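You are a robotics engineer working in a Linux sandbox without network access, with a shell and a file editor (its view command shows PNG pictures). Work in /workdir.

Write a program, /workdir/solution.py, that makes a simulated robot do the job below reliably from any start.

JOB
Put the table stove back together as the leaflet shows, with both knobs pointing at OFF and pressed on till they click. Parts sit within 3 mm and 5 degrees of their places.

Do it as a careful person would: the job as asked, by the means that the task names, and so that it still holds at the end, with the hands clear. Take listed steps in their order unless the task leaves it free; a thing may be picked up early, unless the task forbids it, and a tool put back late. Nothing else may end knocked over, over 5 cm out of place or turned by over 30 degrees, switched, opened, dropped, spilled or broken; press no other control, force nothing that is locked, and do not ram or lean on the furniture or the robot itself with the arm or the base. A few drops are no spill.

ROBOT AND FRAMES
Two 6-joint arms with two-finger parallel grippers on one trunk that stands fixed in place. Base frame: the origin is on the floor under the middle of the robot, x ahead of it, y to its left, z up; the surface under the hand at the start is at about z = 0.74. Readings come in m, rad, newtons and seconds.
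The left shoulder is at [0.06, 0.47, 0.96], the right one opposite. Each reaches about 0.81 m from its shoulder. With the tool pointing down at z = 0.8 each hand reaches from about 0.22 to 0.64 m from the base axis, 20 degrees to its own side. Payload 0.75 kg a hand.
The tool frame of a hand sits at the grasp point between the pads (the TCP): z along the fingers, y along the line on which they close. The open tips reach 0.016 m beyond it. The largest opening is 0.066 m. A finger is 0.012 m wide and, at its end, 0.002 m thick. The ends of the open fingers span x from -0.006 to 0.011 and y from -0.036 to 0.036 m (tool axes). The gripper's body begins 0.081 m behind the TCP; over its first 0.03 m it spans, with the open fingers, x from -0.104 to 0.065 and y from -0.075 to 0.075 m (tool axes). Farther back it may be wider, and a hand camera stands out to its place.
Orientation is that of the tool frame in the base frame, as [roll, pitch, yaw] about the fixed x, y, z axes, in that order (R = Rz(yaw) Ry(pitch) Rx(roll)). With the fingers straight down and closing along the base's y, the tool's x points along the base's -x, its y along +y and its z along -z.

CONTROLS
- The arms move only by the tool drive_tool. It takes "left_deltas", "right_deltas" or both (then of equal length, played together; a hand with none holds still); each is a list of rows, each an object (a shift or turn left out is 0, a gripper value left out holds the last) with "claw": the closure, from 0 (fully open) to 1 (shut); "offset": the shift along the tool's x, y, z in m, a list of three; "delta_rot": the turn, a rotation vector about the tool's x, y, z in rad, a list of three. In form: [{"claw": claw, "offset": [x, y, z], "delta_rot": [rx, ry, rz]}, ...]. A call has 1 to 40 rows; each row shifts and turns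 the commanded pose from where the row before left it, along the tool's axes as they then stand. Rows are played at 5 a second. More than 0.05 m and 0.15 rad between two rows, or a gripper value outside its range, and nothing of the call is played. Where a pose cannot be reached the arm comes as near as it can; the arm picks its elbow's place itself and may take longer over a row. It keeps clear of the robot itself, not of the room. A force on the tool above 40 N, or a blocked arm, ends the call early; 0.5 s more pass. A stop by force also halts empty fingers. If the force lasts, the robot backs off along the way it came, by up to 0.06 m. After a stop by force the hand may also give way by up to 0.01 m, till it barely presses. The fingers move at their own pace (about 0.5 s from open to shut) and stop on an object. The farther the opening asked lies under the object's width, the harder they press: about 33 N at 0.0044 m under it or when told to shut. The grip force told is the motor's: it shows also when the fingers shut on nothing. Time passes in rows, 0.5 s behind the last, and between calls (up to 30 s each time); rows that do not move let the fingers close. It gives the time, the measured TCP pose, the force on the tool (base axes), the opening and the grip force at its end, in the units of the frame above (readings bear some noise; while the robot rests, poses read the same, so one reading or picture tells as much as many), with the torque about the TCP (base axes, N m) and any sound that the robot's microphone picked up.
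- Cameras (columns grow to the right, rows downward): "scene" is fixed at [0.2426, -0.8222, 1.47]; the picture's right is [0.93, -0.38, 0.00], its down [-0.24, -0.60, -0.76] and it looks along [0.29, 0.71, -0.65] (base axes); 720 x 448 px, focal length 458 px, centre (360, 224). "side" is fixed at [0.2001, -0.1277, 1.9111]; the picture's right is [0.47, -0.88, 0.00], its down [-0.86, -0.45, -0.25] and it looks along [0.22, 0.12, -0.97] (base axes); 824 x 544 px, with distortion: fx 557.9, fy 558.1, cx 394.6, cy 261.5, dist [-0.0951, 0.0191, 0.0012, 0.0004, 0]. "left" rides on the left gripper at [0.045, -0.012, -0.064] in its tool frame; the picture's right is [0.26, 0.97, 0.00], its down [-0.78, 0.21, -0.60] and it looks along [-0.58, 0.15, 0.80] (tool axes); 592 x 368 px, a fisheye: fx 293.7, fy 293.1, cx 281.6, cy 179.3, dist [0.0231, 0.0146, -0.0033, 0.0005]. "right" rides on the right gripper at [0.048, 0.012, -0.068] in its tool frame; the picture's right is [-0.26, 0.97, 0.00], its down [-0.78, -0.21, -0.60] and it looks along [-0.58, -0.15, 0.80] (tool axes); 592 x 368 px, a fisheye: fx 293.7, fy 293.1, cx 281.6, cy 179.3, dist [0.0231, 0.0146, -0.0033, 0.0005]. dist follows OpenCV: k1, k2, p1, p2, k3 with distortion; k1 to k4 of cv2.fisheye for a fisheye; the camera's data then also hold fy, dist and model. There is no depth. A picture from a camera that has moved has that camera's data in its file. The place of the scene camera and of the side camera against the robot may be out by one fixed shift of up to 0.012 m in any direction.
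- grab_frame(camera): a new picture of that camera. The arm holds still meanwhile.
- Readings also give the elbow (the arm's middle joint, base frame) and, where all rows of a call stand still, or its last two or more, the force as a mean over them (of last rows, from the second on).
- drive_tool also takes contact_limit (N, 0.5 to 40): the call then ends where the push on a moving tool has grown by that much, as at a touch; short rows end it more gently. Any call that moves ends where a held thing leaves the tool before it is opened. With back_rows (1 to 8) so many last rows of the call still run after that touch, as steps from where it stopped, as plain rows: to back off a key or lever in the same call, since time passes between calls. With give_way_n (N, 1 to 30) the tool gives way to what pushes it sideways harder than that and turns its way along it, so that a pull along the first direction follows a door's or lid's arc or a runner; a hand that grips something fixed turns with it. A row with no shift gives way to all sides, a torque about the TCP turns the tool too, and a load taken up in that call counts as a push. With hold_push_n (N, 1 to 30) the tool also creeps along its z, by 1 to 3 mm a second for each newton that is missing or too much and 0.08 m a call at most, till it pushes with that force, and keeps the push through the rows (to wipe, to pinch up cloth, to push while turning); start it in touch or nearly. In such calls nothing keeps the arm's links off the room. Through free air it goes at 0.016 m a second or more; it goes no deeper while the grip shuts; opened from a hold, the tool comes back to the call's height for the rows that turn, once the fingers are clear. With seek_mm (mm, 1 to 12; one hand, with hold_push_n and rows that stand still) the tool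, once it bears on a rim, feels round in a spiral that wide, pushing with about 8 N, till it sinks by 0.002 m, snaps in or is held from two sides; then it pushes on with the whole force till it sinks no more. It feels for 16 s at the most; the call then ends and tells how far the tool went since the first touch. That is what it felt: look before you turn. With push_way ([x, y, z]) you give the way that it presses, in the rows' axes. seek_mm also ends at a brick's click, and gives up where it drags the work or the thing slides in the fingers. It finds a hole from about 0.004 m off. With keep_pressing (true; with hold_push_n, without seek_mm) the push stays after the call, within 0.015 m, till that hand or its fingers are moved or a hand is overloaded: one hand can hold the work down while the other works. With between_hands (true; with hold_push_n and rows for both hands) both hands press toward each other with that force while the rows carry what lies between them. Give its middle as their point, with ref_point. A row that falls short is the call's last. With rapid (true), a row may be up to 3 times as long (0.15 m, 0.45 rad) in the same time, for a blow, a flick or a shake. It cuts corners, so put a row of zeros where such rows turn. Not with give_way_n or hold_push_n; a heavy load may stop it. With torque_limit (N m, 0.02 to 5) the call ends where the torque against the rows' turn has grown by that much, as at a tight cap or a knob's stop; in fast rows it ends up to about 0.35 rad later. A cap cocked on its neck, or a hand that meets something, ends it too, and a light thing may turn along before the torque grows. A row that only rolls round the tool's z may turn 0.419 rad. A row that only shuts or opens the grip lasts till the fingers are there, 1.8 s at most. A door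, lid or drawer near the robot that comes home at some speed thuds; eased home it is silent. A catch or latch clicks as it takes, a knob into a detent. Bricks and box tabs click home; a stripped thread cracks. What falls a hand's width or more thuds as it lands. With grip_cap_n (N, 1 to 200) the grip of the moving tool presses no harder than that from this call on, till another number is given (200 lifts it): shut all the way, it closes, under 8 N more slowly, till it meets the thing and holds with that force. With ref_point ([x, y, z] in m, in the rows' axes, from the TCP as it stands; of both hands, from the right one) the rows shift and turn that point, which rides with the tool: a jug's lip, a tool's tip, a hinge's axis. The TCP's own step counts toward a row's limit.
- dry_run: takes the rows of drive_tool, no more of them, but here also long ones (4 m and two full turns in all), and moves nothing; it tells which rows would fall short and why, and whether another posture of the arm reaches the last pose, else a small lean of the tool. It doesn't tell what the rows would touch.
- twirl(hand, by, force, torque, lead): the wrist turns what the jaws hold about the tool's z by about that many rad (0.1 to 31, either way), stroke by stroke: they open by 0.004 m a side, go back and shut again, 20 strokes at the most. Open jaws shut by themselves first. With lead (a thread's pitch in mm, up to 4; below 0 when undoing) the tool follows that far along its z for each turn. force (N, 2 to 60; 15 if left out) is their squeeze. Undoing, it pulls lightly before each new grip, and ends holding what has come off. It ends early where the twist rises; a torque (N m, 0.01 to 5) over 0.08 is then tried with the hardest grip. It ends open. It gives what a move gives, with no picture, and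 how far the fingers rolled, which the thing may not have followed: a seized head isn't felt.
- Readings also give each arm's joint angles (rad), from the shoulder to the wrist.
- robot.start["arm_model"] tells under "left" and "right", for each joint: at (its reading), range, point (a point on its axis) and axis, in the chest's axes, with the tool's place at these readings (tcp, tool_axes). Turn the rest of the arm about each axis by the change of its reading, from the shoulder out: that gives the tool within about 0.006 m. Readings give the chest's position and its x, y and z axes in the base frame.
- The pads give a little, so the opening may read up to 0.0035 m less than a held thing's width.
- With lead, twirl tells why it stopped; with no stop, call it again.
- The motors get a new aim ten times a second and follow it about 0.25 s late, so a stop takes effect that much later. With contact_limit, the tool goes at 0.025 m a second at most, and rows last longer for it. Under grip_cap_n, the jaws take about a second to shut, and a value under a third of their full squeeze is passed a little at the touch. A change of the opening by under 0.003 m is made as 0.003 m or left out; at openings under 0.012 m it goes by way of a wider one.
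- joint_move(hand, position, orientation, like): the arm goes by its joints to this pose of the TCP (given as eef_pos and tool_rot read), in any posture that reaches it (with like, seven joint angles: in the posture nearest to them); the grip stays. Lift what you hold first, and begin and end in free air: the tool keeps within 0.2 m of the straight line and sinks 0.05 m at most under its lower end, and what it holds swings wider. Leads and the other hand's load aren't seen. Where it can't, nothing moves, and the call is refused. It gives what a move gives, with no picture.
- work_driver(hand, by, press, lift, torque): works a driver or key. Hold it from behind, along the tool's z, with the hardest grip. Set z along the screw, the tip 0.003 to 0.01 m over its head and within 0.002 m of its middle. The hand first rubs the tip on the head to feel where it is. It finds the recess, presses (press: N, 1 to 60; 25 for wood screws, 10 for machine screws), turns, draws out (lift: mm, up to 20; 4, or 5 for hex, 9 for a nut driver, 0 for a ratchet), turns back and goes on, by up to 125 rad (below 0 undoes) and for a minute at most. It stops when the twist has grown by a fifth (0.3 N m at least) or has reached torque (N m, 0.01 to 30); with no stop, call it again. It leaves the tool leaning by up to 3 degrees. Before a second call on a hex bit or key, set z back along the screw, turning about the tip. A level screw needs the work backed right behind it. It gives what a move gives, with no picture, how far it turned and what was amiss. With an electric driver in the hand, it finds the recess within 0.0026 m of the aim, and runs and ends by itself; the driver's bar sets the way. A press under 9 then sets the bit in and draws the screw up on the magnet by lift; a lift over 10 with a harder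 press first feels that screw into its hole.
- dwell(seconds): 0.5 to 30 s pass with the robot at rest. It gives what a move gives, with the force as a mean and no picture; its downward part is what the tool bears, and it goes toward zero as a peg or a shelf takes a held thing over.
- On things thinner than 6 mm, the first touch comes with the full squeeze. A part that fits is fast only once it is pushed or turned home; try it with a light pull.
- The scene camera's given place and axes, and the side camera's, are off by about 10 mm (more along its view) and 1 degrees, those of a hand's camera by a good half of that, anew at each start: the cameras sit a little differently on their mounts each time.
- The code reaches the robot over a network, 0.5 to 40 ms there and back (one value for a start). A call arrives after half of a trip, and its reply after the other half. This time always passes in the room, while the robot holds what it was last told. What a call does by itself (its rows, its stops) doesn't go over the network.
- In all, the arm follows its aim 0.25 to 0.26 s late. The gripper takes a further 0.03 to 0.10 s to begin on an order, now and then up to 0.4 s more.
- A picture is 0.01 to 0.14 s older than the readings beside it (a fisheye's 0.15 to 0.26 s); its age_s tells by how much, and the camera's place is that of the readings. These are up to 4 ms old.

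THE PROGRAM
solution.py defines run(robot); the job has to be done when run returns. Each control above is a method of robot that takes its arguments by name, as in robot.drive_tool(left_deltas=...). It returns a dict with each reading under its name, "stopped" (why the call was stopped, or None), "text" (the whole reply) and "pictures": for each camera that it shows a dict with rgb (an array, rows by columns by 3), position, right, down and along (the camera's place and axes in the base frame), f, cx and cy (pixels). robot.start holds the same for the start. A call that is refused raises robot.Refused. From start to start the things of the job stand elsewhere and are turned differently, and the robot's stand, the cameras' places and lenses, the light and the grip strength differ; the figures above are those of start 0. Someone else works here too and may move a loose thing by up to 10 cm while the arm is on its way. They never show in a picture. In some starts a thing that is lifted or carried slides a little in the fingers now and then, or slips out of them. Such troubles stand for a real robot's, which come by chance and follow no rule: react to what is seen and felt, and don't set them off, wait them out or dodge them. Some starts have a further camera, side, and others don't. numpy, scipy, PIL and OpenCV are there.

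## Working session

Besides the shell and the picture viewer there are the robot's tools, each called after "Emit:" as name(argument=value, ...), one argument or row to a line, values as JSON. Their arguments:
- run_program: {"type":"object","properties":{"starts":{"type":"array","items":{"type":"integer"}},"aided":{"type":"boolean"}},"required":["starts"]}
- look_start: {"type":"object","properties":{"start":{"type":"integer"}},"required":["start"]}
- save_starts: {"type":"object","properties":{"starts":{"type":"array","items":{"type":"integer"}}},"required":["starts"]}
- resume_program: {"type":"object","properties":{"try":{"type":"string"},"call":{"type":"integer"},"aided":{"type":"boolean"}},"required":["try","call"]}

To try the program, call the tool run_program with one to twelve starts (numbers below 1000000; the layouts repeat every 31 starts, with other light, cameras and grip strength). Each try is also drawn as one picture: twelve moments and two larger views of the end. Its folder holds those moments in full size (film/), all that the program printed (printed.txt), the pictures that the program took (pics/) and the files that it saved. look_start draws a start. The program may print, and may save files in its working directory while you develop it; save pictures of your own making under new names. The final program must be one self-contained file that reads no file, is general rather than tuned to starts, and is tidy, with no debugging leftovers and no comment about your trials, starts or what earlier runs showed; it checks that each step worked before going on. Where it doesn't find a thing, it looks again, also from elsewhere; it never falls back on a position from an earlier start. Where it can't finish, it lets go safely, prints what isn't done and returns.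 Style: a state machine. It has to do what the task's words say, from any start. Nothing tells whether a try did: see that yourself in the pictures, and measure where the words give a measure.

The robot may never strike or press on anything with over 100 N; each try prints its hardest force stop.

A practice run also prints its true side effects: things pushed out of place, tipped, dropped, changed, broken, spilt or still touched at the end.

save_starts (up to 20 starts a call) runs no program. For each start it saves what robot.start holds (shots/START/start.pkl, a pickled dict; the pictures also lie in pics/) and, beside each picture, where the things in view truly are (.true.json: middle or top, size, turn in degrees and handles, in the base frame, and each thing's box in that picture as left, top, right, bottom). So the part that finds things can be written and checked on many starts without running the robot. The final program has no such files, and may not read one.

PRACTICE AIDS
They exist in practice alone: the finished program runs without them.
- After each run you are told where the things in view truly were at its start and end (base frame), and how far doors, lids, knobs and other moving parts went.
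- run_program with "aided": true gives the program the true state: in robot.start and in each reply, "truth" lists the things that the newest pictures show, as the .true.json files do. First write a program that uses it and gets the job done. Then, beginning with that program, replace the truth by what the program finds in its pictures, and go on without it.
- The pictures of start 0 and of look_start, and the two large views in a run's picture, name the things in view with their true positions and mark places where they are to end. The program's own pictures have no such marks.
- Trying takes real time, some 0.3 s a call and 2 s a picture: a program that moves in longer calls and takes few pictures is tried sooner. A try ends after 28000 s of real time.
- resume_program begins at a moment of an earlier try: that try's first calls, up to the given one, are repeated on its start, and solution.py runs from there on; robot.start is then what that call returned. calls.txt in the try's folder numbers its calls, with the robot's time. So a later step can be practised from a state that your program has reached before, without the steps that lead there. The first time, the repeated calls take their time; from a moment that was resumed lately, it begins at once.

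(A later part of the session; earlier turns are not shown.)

```bash
cd /workdir/dev; ls; ls ../runs | tail -30
```

```text
base0.py
bundle.py
cam0.py
caps.pkl
dbg.py
ex1.py
ex2.py
ex3.py
ex4.py
ex5.py
ex6.py
ex7.py
ex8.py
ex9.py
final_before_tidy.py
good_034
good_038
good_045
good_051
good_061
good_075
h1.py
h2.py
h3.py
hooks.py
k0.py
kin0.py
mk.sh
mk14.py
mounts.pkl
mounts2.pkl
n.sh
p0_head.py
p1_geom.py
p2_shape.py
p3_view.py
p4_old.py
p4_things.py
p5_arm.py
p6_old.py
p6_room.py
p7_find.py
p8_job.py
sh.py
sheet.py
show.py
stovefit.pkl
t1.py
t2.py
t3.py
t_bmove.py
t_bowl.py
t_bowl2.py
t_bowl3.py
t_bshift.py
t_c.py
t_c2.py
t_c3.py
t_carve.py
t_cb.py
t_cb2.py
t_cb3.py
t_cb4.py
t_cb5.py
t_cb6.py
t_cb7.py
t_cb8.py
t_cset.py
t_det.py
t_edge.py
t_edge2.py
t_edge3.py
t_edge4.py
t_edge5.py
t_edge6.py
t_end.py
t_far.py
t_fing.py
t_fing2.py
t_flip.py
t_h2.py
t_hand.py
t_k10.py
t_k11.py
t_k12.py
t_k13.py
t_k14.py
t_k15.py
t_k16.py
t_k17.py
t_k2.py
t_k3.py
t_k4.py
t_k5.py
t_k6.py
t_k7.py
t_k8.py
t_k9.py
t_kh.py
t_kin.py
t_kin2.py
t_kk.py
t_kk2.py
t_knob.py
t_kset.py
t_lean.py
t_lean2.py
t_lean3.py
t_lean4.py
t_lean5.py
t_lib.py
t_low.py
t_mc10.py
t_model.py
t_model2.py
t_noplan.py
t_np2.py
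t_np3.py
t_onward.py
t_onward2.py
t_plan.py
t_play.py
t_pre.py
t_pre2.py
t_push.py
t_r.py
t_rel.py
t_shapes.py
t_sp0.py
t_sp1.py
t_sp2.py
t_stiff.py
t_stiff2.py
t_stove.py
t_sup10.py
t_sur.py
t_sur2.py
try_059
try_071
try_083
v0.py
x0.py
x1.py
x10.py
x11.py
x12.py
x13.py
x14.py
x15.py
x2.py
x3.py
x4.py
x5.py
x6.py
x7.py
x8.py
x9.py
y1.py
y2.py
y3.py
y4.py
y5.py
075_start219
076_start20
076_start53
077_start53
078_start53
079_start20
080_start47
081_start40
082_start1
082_start12
082_start15
082_start18
082_start24
082_start4
082_start7
082_start9
083_start220
083_start221
083_start222
083_start223
083_start224
083_start225
083_start226
083_start227
083_start228
083_start229
083_start230
083_start231
084_start227
084_start231
```

```bash
cd /workdir/dev; cat p8_job.py
```

```text
# ---------------------------------------------------------------------------
# The job, as a state machine: each state is a method that returns the next
# ---------------------------------------------------------------------------

# Looks: the aim in the stove's frame (mm) on the left side, heading and lean (degrees), distance (mm)
CALIBRATION_LOOKS = [(-60, 60, -20, 0, 300), (-45, 80, -60, 20, 240), (-35, 80, 5, 30, 220), (-20, 110, -95, 25, 320),
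                     (-110, 60, -10, 15, 340)]
SURVEY_LOOKS = [(-195, 50, -30, 5, 250), (-200, 170, 10, 0, 250), (-200, 290, -10, 0, 270), (-140, 420, 0, 0, 320),
                (70, 420, 0, 10, 310)]
STOVE_LOOKS = [(10, 120, -30, 15, 230), (-80, 45, -30, 15, 210)]
SLACK = np.array([0.9, 0.9, 1.5, 25, 25, 30]) * 0.001
NO_LOAD = np.zeros((0, 3))
FIRM_TOUCH, KNOB_PUSHES = 15, (13, 16, 19, 22, 25, 28)
MOST_TRIES, MOST_TROUBLES = 8, 40


class Hindered(Exception):
    """A move could not be made."""


class Job:
    def __init__(self, robot):
        self.robot, self.room = robot, Room()
        self.arms = [Arm(robot, name) for name in SHOULDERS]
        self.part = self.plan = self.arm = None
        self.held = self.taken_at = self.target = None
        self.stove_doubted = self.stove_checked = False
        self.troubles = self.inspections = 0

    def run(self):
        state = self.calibrate
        while state:
            note(state.__name__, self.part)  #dbg
            try:
                state = state()
            except (Hindered, self.robot.Refused) as trouble:
                print(f'{self.part or "looking"}: {trouble}')
                note('  TROUBLE', trouble)  #dbg
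                self.troubles += 1
                if state == self.finish:
                    return
                if self.troubles > MOST_TROUBLES:
                    state = self.finish
                else:
                    state = self.let_down if state == self.put_back else self.recover

    # -- Moving and looking

    def travel(self, arm, target):
        """Takes a hand to the target through free air, with the other hand at its home."""
        other = self.arms[1 - self.arms.index(arm)]
        if target is not arm.home and norm(other.tool[:3, 3] - other.home[:3, 3]) > 0.03:
            self.travel(other, other.home)
        holding = arm is self.arm and self.held is not None
        route = self.room.route(arm, target, apply(inverse(self.held), self.part.kind.hull) if holding else NO_LOAD)
        if route is None:
            raise Hindered('no clear way')
        for joints in route:
            if abs(joints - arm.joints).max() > 0.04 and not arm.sweep(joints):
                raise Hindered(arm.reply['stopped'])
        self.glide(arm, target)

    @staticmethod
    def glide(arm, target, pace=0.012):
        if not arm.glide(target, pace):
            raise Hindered(arm.reply['stopped'] or 'out of reach')

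    def look_at(self, arm, aim, heading, lean, distance):
        """A view of a point, or None where the arm cannot get one."""
        tool = self.room.gaze(arm, aim, heading, lean, distance)
        if tool is None:
            return None
        self.travel(arm, tool)
        return arm.look()

    def look_round(self, arm, looks, height):
        side = 1 if arm.name == 'left' else -1
        for x, y, heading, lean, distance in looks:
            aim = apply(self.room.stove, [x * MM, side * y * MM, height - STOVE_Z])
            view = self.look_at(arm, aim, side * heading * DEG, lean * DEG, distance * MM)
            if view:
                yield view

    def nearest_arm(self, point):
        return min(self.arms, key=lambda arm: norm(point - SHOULDERS[arm.name]))

    def stove_shape(self):
        return stove_shape([part.side for part in self.room.parts if part.kind is BOWL and part.seated])

    def covers(self):
        return [(part.kind.shape, part.place) for part in self.room.parts if part.seated and part.kind is not BOWL]

    def offset_in(self, view, near):
        """By how much the view shows the stove, near a point, away from where it is known to be."""
        stove = self.room.stove
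        view.covers += self.covers()
        found = fit([view], self.stove_shape(), stove, 0.0013, 0.004)
        offset = apply(found.place @ inverse(stove), near) - near
        note(f'  stove q{found.quality:.2f}/{found.met}', offset * 1000); keep(view, None, found.place, 'stove')  #dbg
        self.stove_doubted = found.quality < 0.6 or norm(offset) > 0.003
        return offset if found.quality > 0.55 else np.zeros(3)

    def adopt(self, fits, wanted):
        """Gives the best of the fits (kind, fit) to those of the wanted parts that have no place yet."""
        for kind, found in sorted(fits, key=lambda pair: -pair[1].score):
            part = next((part for part in wanted if part.kind is kind and part.place is None), None)
            if part is None:
                continue
            failed_there = sum(norm(found.place[:3, 3] - spot) < 0.02 for spot, _ in part.failures)
            if found.score < 0.53 + 0.06 * failed_there - 0.015 * part.tries:
                continue
            rivals = [other for other in self.room.parts if overlap(kind, found.place, other)]
            if all(not other.seated and other not in wanted and other.score < found.score + 0.03 for other in rivals):
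                for other in rivals:
                    other.place = None
                part.place, part.score = found.place, found.score
                note_fit(self, part, found, 'adopt')  #dbg
        for left, right in zip(self.room.parts[::2], self.room.parts[1::2]):
            if left.kind is right.kind and not left.seated and not right.seated:
                aside = [0 if part.place is None else apply(inverse(self.room.stove), part.place[:3, 3])[1]
                         for part in (left, right)]
                if aside[0] < aside[1]:
                    left.place, right.place, left.score, right.score = right.place, left.place, right.score, left.score

    def holds(self):
        low, high = self.part.kind.widths
        return low < self.arm.opening < high

    def look_at_load(self):
        """Measures how the part sits in the fingers, and gives the view."""
        kind, view, tool = self.part.kind, self.arm.look(), self.arm.tool
        if not self.holds():
            raise Hindered('it slipped out')
        found = fit_in_hand(view, kind, tool, self.held)
        note(f'  load w {self.arm.opening*1000:.1f} {self.arm.squeeze:.0f}N q{found.quality:.2f}/{found.met}', difference(inverse(self.held) @ pose(kind.middle), inverse(tool) @ found.place @ pose(kind.middle))[:5] * 1000, true_of(self, view, kind, found.place)); keep(view, kind, found.place, 'load')  #dbg
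        if found.quality > 0.5:
            self.held = inverse(found.place) @ tool
        view.covers = [(kind.shape, tool @ inverse(self.held))]
        return view

    def lift_height(self):
        """How far the part has to rise from where it lay to be free of what stands beside it."""
        hull = apply(shifted(self.taken_at, 0.035 * UP) @ inverse(self.held), self.part.kind.hull)
        return 0.095 if self.part.kind is BOWL or self.room.gaps(hull, self.part) < 0.008 else 0.035

    # -- States

    def calibrate(self):
        """Finds the stove, and from pictures of it how far arms and cameras are from their readings."""
        shape, seen = stove_shape(), []

        def sight(arm, view, reach, turn):
            found = search_stove(view, shape, self.room.stove, reach, turn)
            note('  stove', arm.name, f'{found.quality:.2f}/{found.met}', quiet=True)  #dbg
            if found.quality > 0.6 and found.met > 60:
                seen.append((arm, view.joints, inverse(view.camera) @ found.place, found.information))
                self.room.stove = calibrate(self.arms, seen, found.place if len(seen) == 1 else self.room.stove)

        views = {arm: [arm.view_of(self.robot.start)] for arm in self.arms}
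        for arm in self.arms:
            arm.find_mount(views[arm])
            sight(arm, views[arm][0], 0.2, 15 * DEG)
        for arm in self.arms:
            for k, look in enumerate(CALIBRATION_LOOKS):
                arm.grip(0.033 if k in (0, 2) else FULL_OPENING)
                for view in self.look_round(arm, [look], STOVE_Z if seen else STOVE_Z + 0.08):
                    views[arm].append(view)
                    if k in (0, 4):
                        arm.find_mount(views[arm])
                    sight(arm, view, *((0.05, 7 * DEG) if seen else (0.2, 15 * DEG)))
        if min(sum(sighting[0] is arm for sighting in seen) for arm in self.arms) < 2:
            print('the stove was not found')
            return self.finish
        self.room.stove_known = True
        return self.survey

    def survey(self):
        """Finds the loose parts."""
        views = [view for arm in reversed(self.arms) for view in self.look_round(arm, SURVEY_LOOKS, BOARD_Z)]
        stove, parts = self.room.stove, self.room.parts
        kinds = list({part.kind: None for part in parts})
        self.adopt([(kind, found) for kind in kinds for found in sightings(views, kind, stove)], parts)
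        return self.choose

    def check_stove(self):
        """Finds the stove anew with a free hand's camera, in case it has been moved."""
        holding, shape, old = self.held is not None, self.stove_shape(), self.room.stove
        arm = next(arm for arm in self.arms if (arm is self.arm) != holding)
        arm.grip(FULL_OPENING)
        views = list(self.look_round(arm, CALIBRATION_LOOKS[2:], STOVE_Z))
        for view in views:
            view.covers = self.covers()
        guesses = [old] + [search_stove(view, shape, old, 0.11, 15 * DEG).place for view in views]
        stove = level_stove(views, shape, guesses)
        note('  stove now', difference(old, stove) * 1000)  #dbg
        self.stove_doubted, self.stove_checked = False, True
        if abs(apply(inverse(old) @ stove, STOVE_CORNERS) - STOVE_CORNERS).max() > 0.0035:
            self.room.move_stove(stove)
            self.plan.goal = stove @ inverse(old) @ self.plan.goal
            if not holding:
                self.part.place, self.part.seated = None, False
        return self.carry if holding else self.choose

    def choose(self):
        """Takes up the first step of the leaflet that is not done."""
        self.part = next((part for part in self.room.parts if not (part.seated and part.centred)), None)
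        if self.part is None:
            return self.inspect if self.inspections < 3 else self.finish
        self.part.tries += 1
        if self.part.seated:
            self.part.centred = self.part.tries > MOST_TRIES
            return self.check_bowl
        if self.part.tries > MOST_TRIES:
            return self.finish
        return self.find if self.part.place is None else self.approach

    def find(self):
        """Looks for the part: first where it was last seen, then all over the table."""
        part, stove = self.part, self.room.stove
        own = next(arm for arm in self.arms if arm.name == part.side)

        def looks():
            if part.last_seen is not None:
                arm = self.nearest_arm(part.last_seen)
                arm.grip(FULL_OPENING)
                spot = ground(stove, part.last_seen)
                x, y, _ = spot - SHOULDERS[arm.name]
                for turn in (-35, 35):
                    yield self.look_at(arm, spot, math.atan2(y, x) + turn * DEG, 10 * DEG, 0.25)
            for arm in sorted(self.arms, key=lambda arm: arm is not own):
                arm.grip(FULL_OPENING)
                yield from self.look_round(arm, SURVEY_LOOKS, BOARD_Z)
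                yield from self.look_round(arm, STOVE_LOOKS, STOVE_Z)

        views = []
        for view in filter(None, looks()):
            views.append(view)
            if len(views) >= 2:
                fits = sightings(views[-2:], part.kind, stove)
                fits.append(best_fit(views[-2:], part.kind.shape, [part.seat(stove)], 0.006, 0.002, (-0.002, 0.002)))
                if len(views) == 2 and part.last_seen is not None and part.kind.family in ('bowl', 'cap', 'support'):
                    fits.append(leaning_fit(views, part.kind, stove, part.last_seen))
                if part.kind.family == 'cap':
                    fits.append(fit_in_bowl(views[-2:], part.kind, stove))
                if part.kind is BOWL:
                    fits = [found for found in fits if not at_bare_well(views[-2:], stove, found.place)]
                self.adopt([(part.kind, found) for found in fits], [part])
                if part.place is not None:
                    part.judge(stove)
                    return self.choose if part.seated else self.approach
        return self.choose

    def approach(self):
        """Brings a hand before the part and looks at it from there: till plan and picture agree, or three times."""
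        part, stove, near = self.part, self.room.stove, None
        if part.kind is BOWL and norm((part.place - part.seat(stove))[:3, 3]) < 0.025:
            return self.slide_bowl
        for looks in range(4):
            self.plan = plan = self.room.plan(self.arms, part, near)
            if plan is None:
                note('  NO PLAN')  #dbg
                break
            arm, tool, part.last_seen = plan.arm, plan.start @ plan.take, apply(part.place, part.kind.middle)
            note(f'  plan {arm.name} cost {plan.cost:.2f} lean {tilt_of(-tool)/DEG:.0f}>{tilt_of(-plan.goal@plan.give)/DEG:.0f} final {plan.final}')  #dbg
            if near is not None and arm is self.arm and (abs(difference(near, tool)) < [0.02] * 3 + [0.3] * 3).all():
                return self.take
            self.arm, near = arm, tool
            arm.grip(part.kind.opening)
            before, top = tool @ pose([0, 0, -0.035]), apply(part.place, part.kind.hull)[:, 2].max()
            self.travel(arm, shifted(before, max(top + 0.038 - before[2, 3], 0.012) * UP))
            if looks == 3:
                return self.take
            view = arm.look()
            view.covers = self.covers()
            fits = [closer_fit([view], part.kind, stove, part.place)]
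            if part.kind.family == 'cap' and over_well(stove, part.last_seen):
                fits.append(fit_in_bowl([view], part.kind, stove))
            found = side_up(view, part.kind, max(fits, key=lambda found: found.score))
            note_fit(self, part, found, 'pre')  #dbg
            if not convinces(view, part.kind, found):
                part.failures.append((part.place[:3, 3], tool))
                break
            part.place = found.place
        part.place = None
        return self.choose

    def take(self):
        """Closes the fingers on the part and lifts it; a small one gently held, as a hard grip could shoot it away."""
        part, plan, arm = self.part, self.plan, self.arm
        tool = plan.start @ plan.take
        part.failures.append((part.place[:3, 3], tool))
        self.glide(arm, tool @ BACK)
        arm.settle(tool @ BACK, PAD, 1.4 * SLACK, 4)
        self.glide(arm, tool, 0.005)
        if norm(arm.miss(tool, PAD, arm.joints)[:3]) > 0.008:
            raise Hindered('the fingers met something')
        arm.settle(tool, PAD, 1.3 * SLACK, 5)
        miss = arm.miss(tool, PAD, arm.joints)[:3] * 1000  #dbg
        arm.grip(0)
        note(f'  closed {arm.opening*1000:.1f} {arm.squeeze:.0f}', miss)  #dbg
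        if not self.holds():
            raise Hindered('the grip missed')
        part.failures.pop()
        step = difference(plan.take @ pose(PAD), inverse(plan.start) @ arm.tool @ pose(PAD))
        as_met = nudged(plan.hold @ pose(PAD), step * [1, 0, 1, 0, 1, 0]) @ pose(-PAD)
        self.held = plan.hold if part.kind is BOWL else as_met
        self.taken_at, self.stove_checked, arm.sounds = arm.tool, False, ''
        if part.kind is KNOB and part.sits(self.room.stove):
            return self.press
        way_out, part.place, part.clicked = self.room.way_out(part), None, False
        if part.kind not in (BOWL, SUPPORT):
            arm.grip(0, GENTLE_SQUEEZE)
        self.glide(arm, shifted(arm.tool, way_out), 0.003)
        self.glide(arm, shifted(arm.tool, self.lift_height() * UP), 0.008)
        self.look_at_load()
        return self.carry

    def carry(self):
        """Carries the part to above its goal, and measures part and goal in one picture."""
        kind, plan, arm = self.part.kind, self.plan, self.arm
        tool = plan.goal @ (plan.give if kind is BOWL else self.held)
        lowest = apply(tool @ inverse(self.held), kind.hull)[:, 2].min()
        self.travel(arm, shifted(tool, (plan.mouth + 0.018 - lowest) * UP))
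        arm.grip(0)
        self.target = shifted(plan.goal, self.offset_in(self.look_at_load(), plan.goal[:3, 3]))
        if self.stove_doubted and not self.stove_checked:
            return self.check_stove
        return self.lay_bowl if kind is BOWL else self.set_down

    def lay_bowl(self):
        """Lands the far edge of the hanging bowl behind the well, and lowers the near edge."""
        arm = self.arm
        tool = self.target @ self.plan.give
        hanging, pads = tool @ inverse(self.held), apply(tool, PAD)
        level = pose(pads, swing(hanging[:3, 2], UP)) @ pose(-pads) @ hanging
        onward = unit((level[:3, 3] - pads) * [1, 1, 0])
        far, goal = BOWL.radius * onward - BOWL.seat * UP, self.target[:3, 3] - 0.002 * onward
        landing = shifted(tool, goal + far - apply(hanging @ inverse(level), level[:3, 3] + far))
        ending = shifted(tool, goal - level[:3, 3] + 0.018 * UP)
        self.glide(arm, shifted(landing, 0.008 * UP), 0.008)
        arm.settle(shifted(landing, 0.008 * UP), PAD, 2 * SLACK, 3)
        self.glide(arm, landing, 0.004)
        self.glide(arm, ending, 0.005)
        arm.settle(ending, PAD, 2 * SLACK, 2)
        note('  end miss', arm.miss(ending, PAD, arm.joints)[:3] * 1000, f'w {arm.opening*1000:.1f}', 'far', self.room.stove[:3, :3].T @ onward)  #dbg
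        self.part.place, self.held = self.target, None
        o = f'  release F {arm.force}'  #dbg
        arm.grip(0.026)
        o += f' {arm.force}'  #dbg
        self.glide(arm, shifted(arm.tool, 0.002 * UP - 0.014 * onward), 0.003)
        note(o, arm.force)  #dbg
        return self.withdraw

    def set_down(self):
        """Lowers the part to its goal; where it stands on a rim, feels for the hole."""
        kind, plan, arm = self.part.kind, self.plan, self.arm
        tool, foot = self.target @ self.held, inverse(self.held)[:3, 3]
        over = shifted(tool, (plan.mouth + 0.003 - plan.goal[2, 3]) * UP)
        self.glide(arm, over, 0.005)
        arm.settle(over, foot, SLACK)
        o = f'  down {arm.miss(over, foot, arm.joints)[:3]*1000}'  #dbg

        def height():
            return -arm.miss(tool, foot, arm.joints)[2]

        stalls = 0
        while height() > 0.0025 and stalls < 2:
            before = height()
            self.glide(arm, shifted(tool, max(before - 0.005, 0.0005) * UP), 0.002)
            stalls = stalls + (2 if arm.force[2] > FIRM_TOUCH else 1) if before - height() < 0.001 else 0
            m = arm.miss(tool, foot, arm.joints) * -1000; o += f' ({m[0]:.1f},{m[1]:.1f},{m[2]:.1f})F{arm.force[2]:.0f}'  #dbg
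        note(o)  #dbg
        standing = 0.008 if kind is KNOB else 0.0045
        if height() > standing and plan.final and kind is not SUPPORT:
            arm.seek(8)
            note('  sought', arm.miss(tool, foot, arm.joints)[:3] * -1000, arm.force)  #dbg
        if not self.holds():
            raise Hindered('it slipped out')
        if height() > standing:
            return self.lift_off
        if kind is KNOB and plan.final:
            return self.press
        if arm.force[2] < FIRM_TOUCH:
            arm.settle(shifted(tool, (max(height(), 0) + 0.0005) * UP), foot, SLACK * [1, 1, 1.3, 1, 1, 1], 6)
        note('  rest', arm.miss(tool, foot, arm.joints)[:3] * -1000)  #dbg
        return self.let_go

    def press(self):
        """Presses the knob on, harder and harder till it clicks."""
        arm, part = self.arm, self.part
        before = arm.tool  #dbg
        for force in KNOB_PUSHES:
            if not arm.bear_down(force) or arm.heard_click() or part.clicked:
                break
        note('  press', force, arm.force, arm.heard_click(), (arm.tool - before)[:3, 3] * 1000, rotvec(arm.tool[:3, :3] @ before[:3, :3].T) / DEG, f'elbow {arm.joints[2]:.2f}')  #dbg
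        arm.ease_off()
        part.clicked |= arm.heard_click()
        note('  eased', arm.force, (arm.tool - before)[:3, 3] * 1000)  #dbg
        return self.let_go if part.clicked else self.lift_off

    def lift_off(self):
        """Lifts a part that has not gone home, to aim it anew or, now and then, to take it anew."""
        self.glide(self.arm, shifted(self.arm.tool, 0.018 * UP), 0.004)
        self.part.tries += 1
        return self.carry if self.part.tries % 4 else self.put_back

    def let_go(self):
        self.part.place, self.held = self.arm.tool @ inverse(self.held), None
        self.arm.grip(self.part.kind.opening)
        return self.withdraw

    def withdraw(self):
        """Draws the hand back, and sees whether the part sits in its place."""
        part, stove, arm = self.part, self.room.stove, self.arm
        part.last_seen = part.place[:3, 3]
        self.glide(arm, shifted(arm.tool @ pose([0, 0, -0.012]), 0.008 * UP), 0.004)
        self.glide(arm, shifted(arm.tool @ pose([0, 0, -0.025]), 0.012 * UP), 0.008)
        arm.grip(FULL_OPENING)
        view = arm.look()
        guesses = [part.place, pose(part.seat(stove)[:3, 3], self.plan.goal[:3, :3])][:1 + self.plan.final]
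        found = best_fit([view], part.kind.shape, guesses, 0.006, 0.0015, (-0.002, 0.002), 0.003, 0.05)
        found = side_up(view, part.kind, found)
        trusted = convinces(view, part.kind, found)
        view.covers = [(part.kind.shape, found.place)] * (part.kind is not BOWL)
        part.seated = part.kind is BOWL
        found.place = shifted(found.place, -self.offset_in(view, part.last_seen))
        note_after(self, view, found)  #dbg
        part.place, part.score = found.place if trusted else None, found.score
        part.judge(stove)
        if part.kind is BOWL and not part.seated:
            part.place = None
        return self.check_stove if self.stove_doubted else self.choose

    def slide_bowl(self):
        """Presses the raised side of a wedged bowl down and outward, which frees its low edge, and slides it home."""
        part, seat = self.part, self.part.seat(self.room.stove)
        self.arm = arm = self.nearest_arm(seat[:3, 3])
        outward = unit((part.place - seat)[:3, 3] * [1, 1, 0])
        flange = 0.069 * outward + BOWL.height * UP
        end = seat[:3, 3] + flange
        tools = pokes(arm, end)
        tool = tools[self.room.hand_cost(arm, tools, part).argmin()]
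        start = shifted(tool, part.place[:3, 3] + swing(UP, part.place[:3, 2]) @ flange - end)
        note('  slide', (part.place - seat)[:3, 3] * 1000, (start - tool)[:3, 3] * 1000, f'lean {tilt_of(-tool)/DEG:.0f}')  #dbg
        arm.grip(0)
        self.travel(arm, shifted(start, 0.03 * UP))
        self.glide(arm, shifted(start, 0.004 * UP), 0.006)
        arm.settle(shifted(start, 0.004 * UP), PAD, 2 * SLACK, 3)
        self.glide(arm, shifted(start, -0.003 * UP), 0.002)
        self.glide(arm, shifted(start, 0.004 * outward - 0.01 * UP), 0.002)
        note('  slid', arm.miss(start, PAD, arm.joints)[:3] * -1000, arm.force)  #dbg
        self.glide(arm, shifted(tool, -0.002 * UP), 0.002)
        note('  slid', arm.miss(tool, PAD, arm.joints)[:3] * -1000, arm.force)  #dbg
        self.glide(arm, shifted(arm.tool, 0.03 * UP), 0.006)
        part.place, part.last_seen = None, end - flange
        return self.choose

    def check_bowl(self):
        """The bowl has play in its well: sees whether it has to be pushed to the middle."""
        part, stove = self.part, self.room.stove
        jet = part.seat(stove)[:3, 3] - BOWL.seat * UP
        self.arm = arm = self.nearest_arm(jet)
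        arm.grip(FULL_OPENING)
        x, y, _ = jet - SHOULDERS[arm.name]
        views = (self.look_at(arm, jet, math.atan2(y, x) + turn * DEG, 20 * DEG, 0.17) for turn in (0, 35, -35))
        offsets = (bowl_offset(view, part, stove) for view in views if view)
        offset = next((offset for offset in offsets if offset is not None), None)
        if offset is not None and norm(offset) > 0.0015 and len(part.pushes) < MOST_TRIES:
            push = self.room.push(arm, part, offset)
            if push:
                part.pushes.append(push)
                return self.push_bowl
        if offset is None or norm(offset) > 0.003:
            print(f'the {part} may lie off the middle of its well')
        part.centred = True
        return self.choose

    def push_bowl(self):
        """Pushes the bowl from inside with the shut fingers: farther after a short push, less after a long one."""
        part, arm = self.part, self.arm
        seat, (way, tool) = part.seat(self.room.stove), part.pushes[-1]
        aim = 0.0008 * sum(first @ second for (first, _), (second, _) in zip(part.pushes, part.pushes[1:])) - 0.0009
        arm.grip(0)
        self.travel(arm, shifted(tool, 0.03 * UP - 0.012 * way))
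        self.glide(arm, shifted(tool, -0.012 * way), 0.008)
        arm.settle(shifted(tool, -0.009 * way), PAD, 2 * SLACK, 3)
        o = f'  pushing {aim * 1000:.1f}'  #dbg
        for step in range(8):
            short = aim - driven_to(arm.tool, seat, way)
            o += f' {driven_to(arm.tool, seat, way) * 1000:.1f}'  #dbg
            if short < 0.0011:
                break
            self.glide(arm, shifted(tool, (aim - 0.35 * min(short, 0.009) + 0.0004 * step) * way), 0.002)
        note(o, arm.miss(tool, PAD, arm.joints)[:3] * -1000)  #dbg
        self.glide(arm, shifted(tool, -0.012 * way), 0.005)
        self.glide(arm, shifted(tool, 0.03 * UP - 0.012 * way), 0.008)
        return self.check_bowl

    def recover(self):
        """After a hindered move or a lost grip: frees the hand, and has the part looked for anew."""
        if self.held is not None and self.holds():
            return self.put_back
        if self.held is not None:
            self.part.last_seen, self.held = apply(self.arm.tool, PAD), None
        for arm in self.arms:
            if arm.tool[2, 3] < 0.9:
                if self.part and arm.opening > 0.0005:
                    arm.grip(max(arm.opening, self.part.kind.opening))
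                arm.glide(shifted(arm.tool @ pose([0, 0, -0.02]), 0.03 * UP), 0.008)
        if self.part is None:
            return self.survey if self.room.stove_known else self.calibrate
        if not self.part.seated:
            self.part.place = None
        return self.choose

    def put_back(self):
        """Takes the part back to where it came from."""
        self.glide(self.arm, shifted(self.arm.tool, 0.02 * UP), 0.005)
        self.travel(self.arm, shifted(self.taken_at, self.lift_height() * UP))
        return self.let_down

    def let_down(self):
        """Lowers the part till it is borne, and opens the fingers."""
        arm = self.arm
        for _ in range(60):
            before = arm.tool
            if not arm.glide(shifted(before, -0.006 * UP), 0.004) or arm.force[2] > 9 or before[2, 3] < TABLE_Z + 0.02:
                break
        self.part.last_seen, self.held = apply(arm.tool, PAD), None
        return self.recover

    def inspect(self):
        """Looks the stove over, and has whatever is no longer in its place done again."""
        self.inspections += 1
        for arm in self.arms:
            arm.grip(FULL_OPENING)
            views = list(self.look_round(arm, STOVE_LOOKS, STOVE_Z))
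            for part in self.room.parts[4:]:
                shown = seeing(views, part.kind, part.place) if part.side == arm.name else []
                if shown:
                    found = best_fit(shown, part.kind.shape, [part.place], 0.004, 0.002, shift=0.003, turn=0.04)
                    note_fit(self, part, found, 'inspect')  #dbg
                    part.place = found.place if found.score > 0.25 else None
                    if not part.sits(self.room.stove, 0.006):
                        part.seated, part.place = False, None
        return self.finish if all(part.seated for part in self.room.parts) else self.choose

    def finish(self):
        """Tells what is not done, lets go, and takes the hands away."""
        for part in self.room.parts:
            if not part.seated:
                print(f'not done: the {part} is not in its place')
        if self.held is not None:
            self.let_down()
            self.recover()
        for arm in self.arms:
            self.travel(arm, arm.home)


def run(robot):
    Job(robot).run()
```

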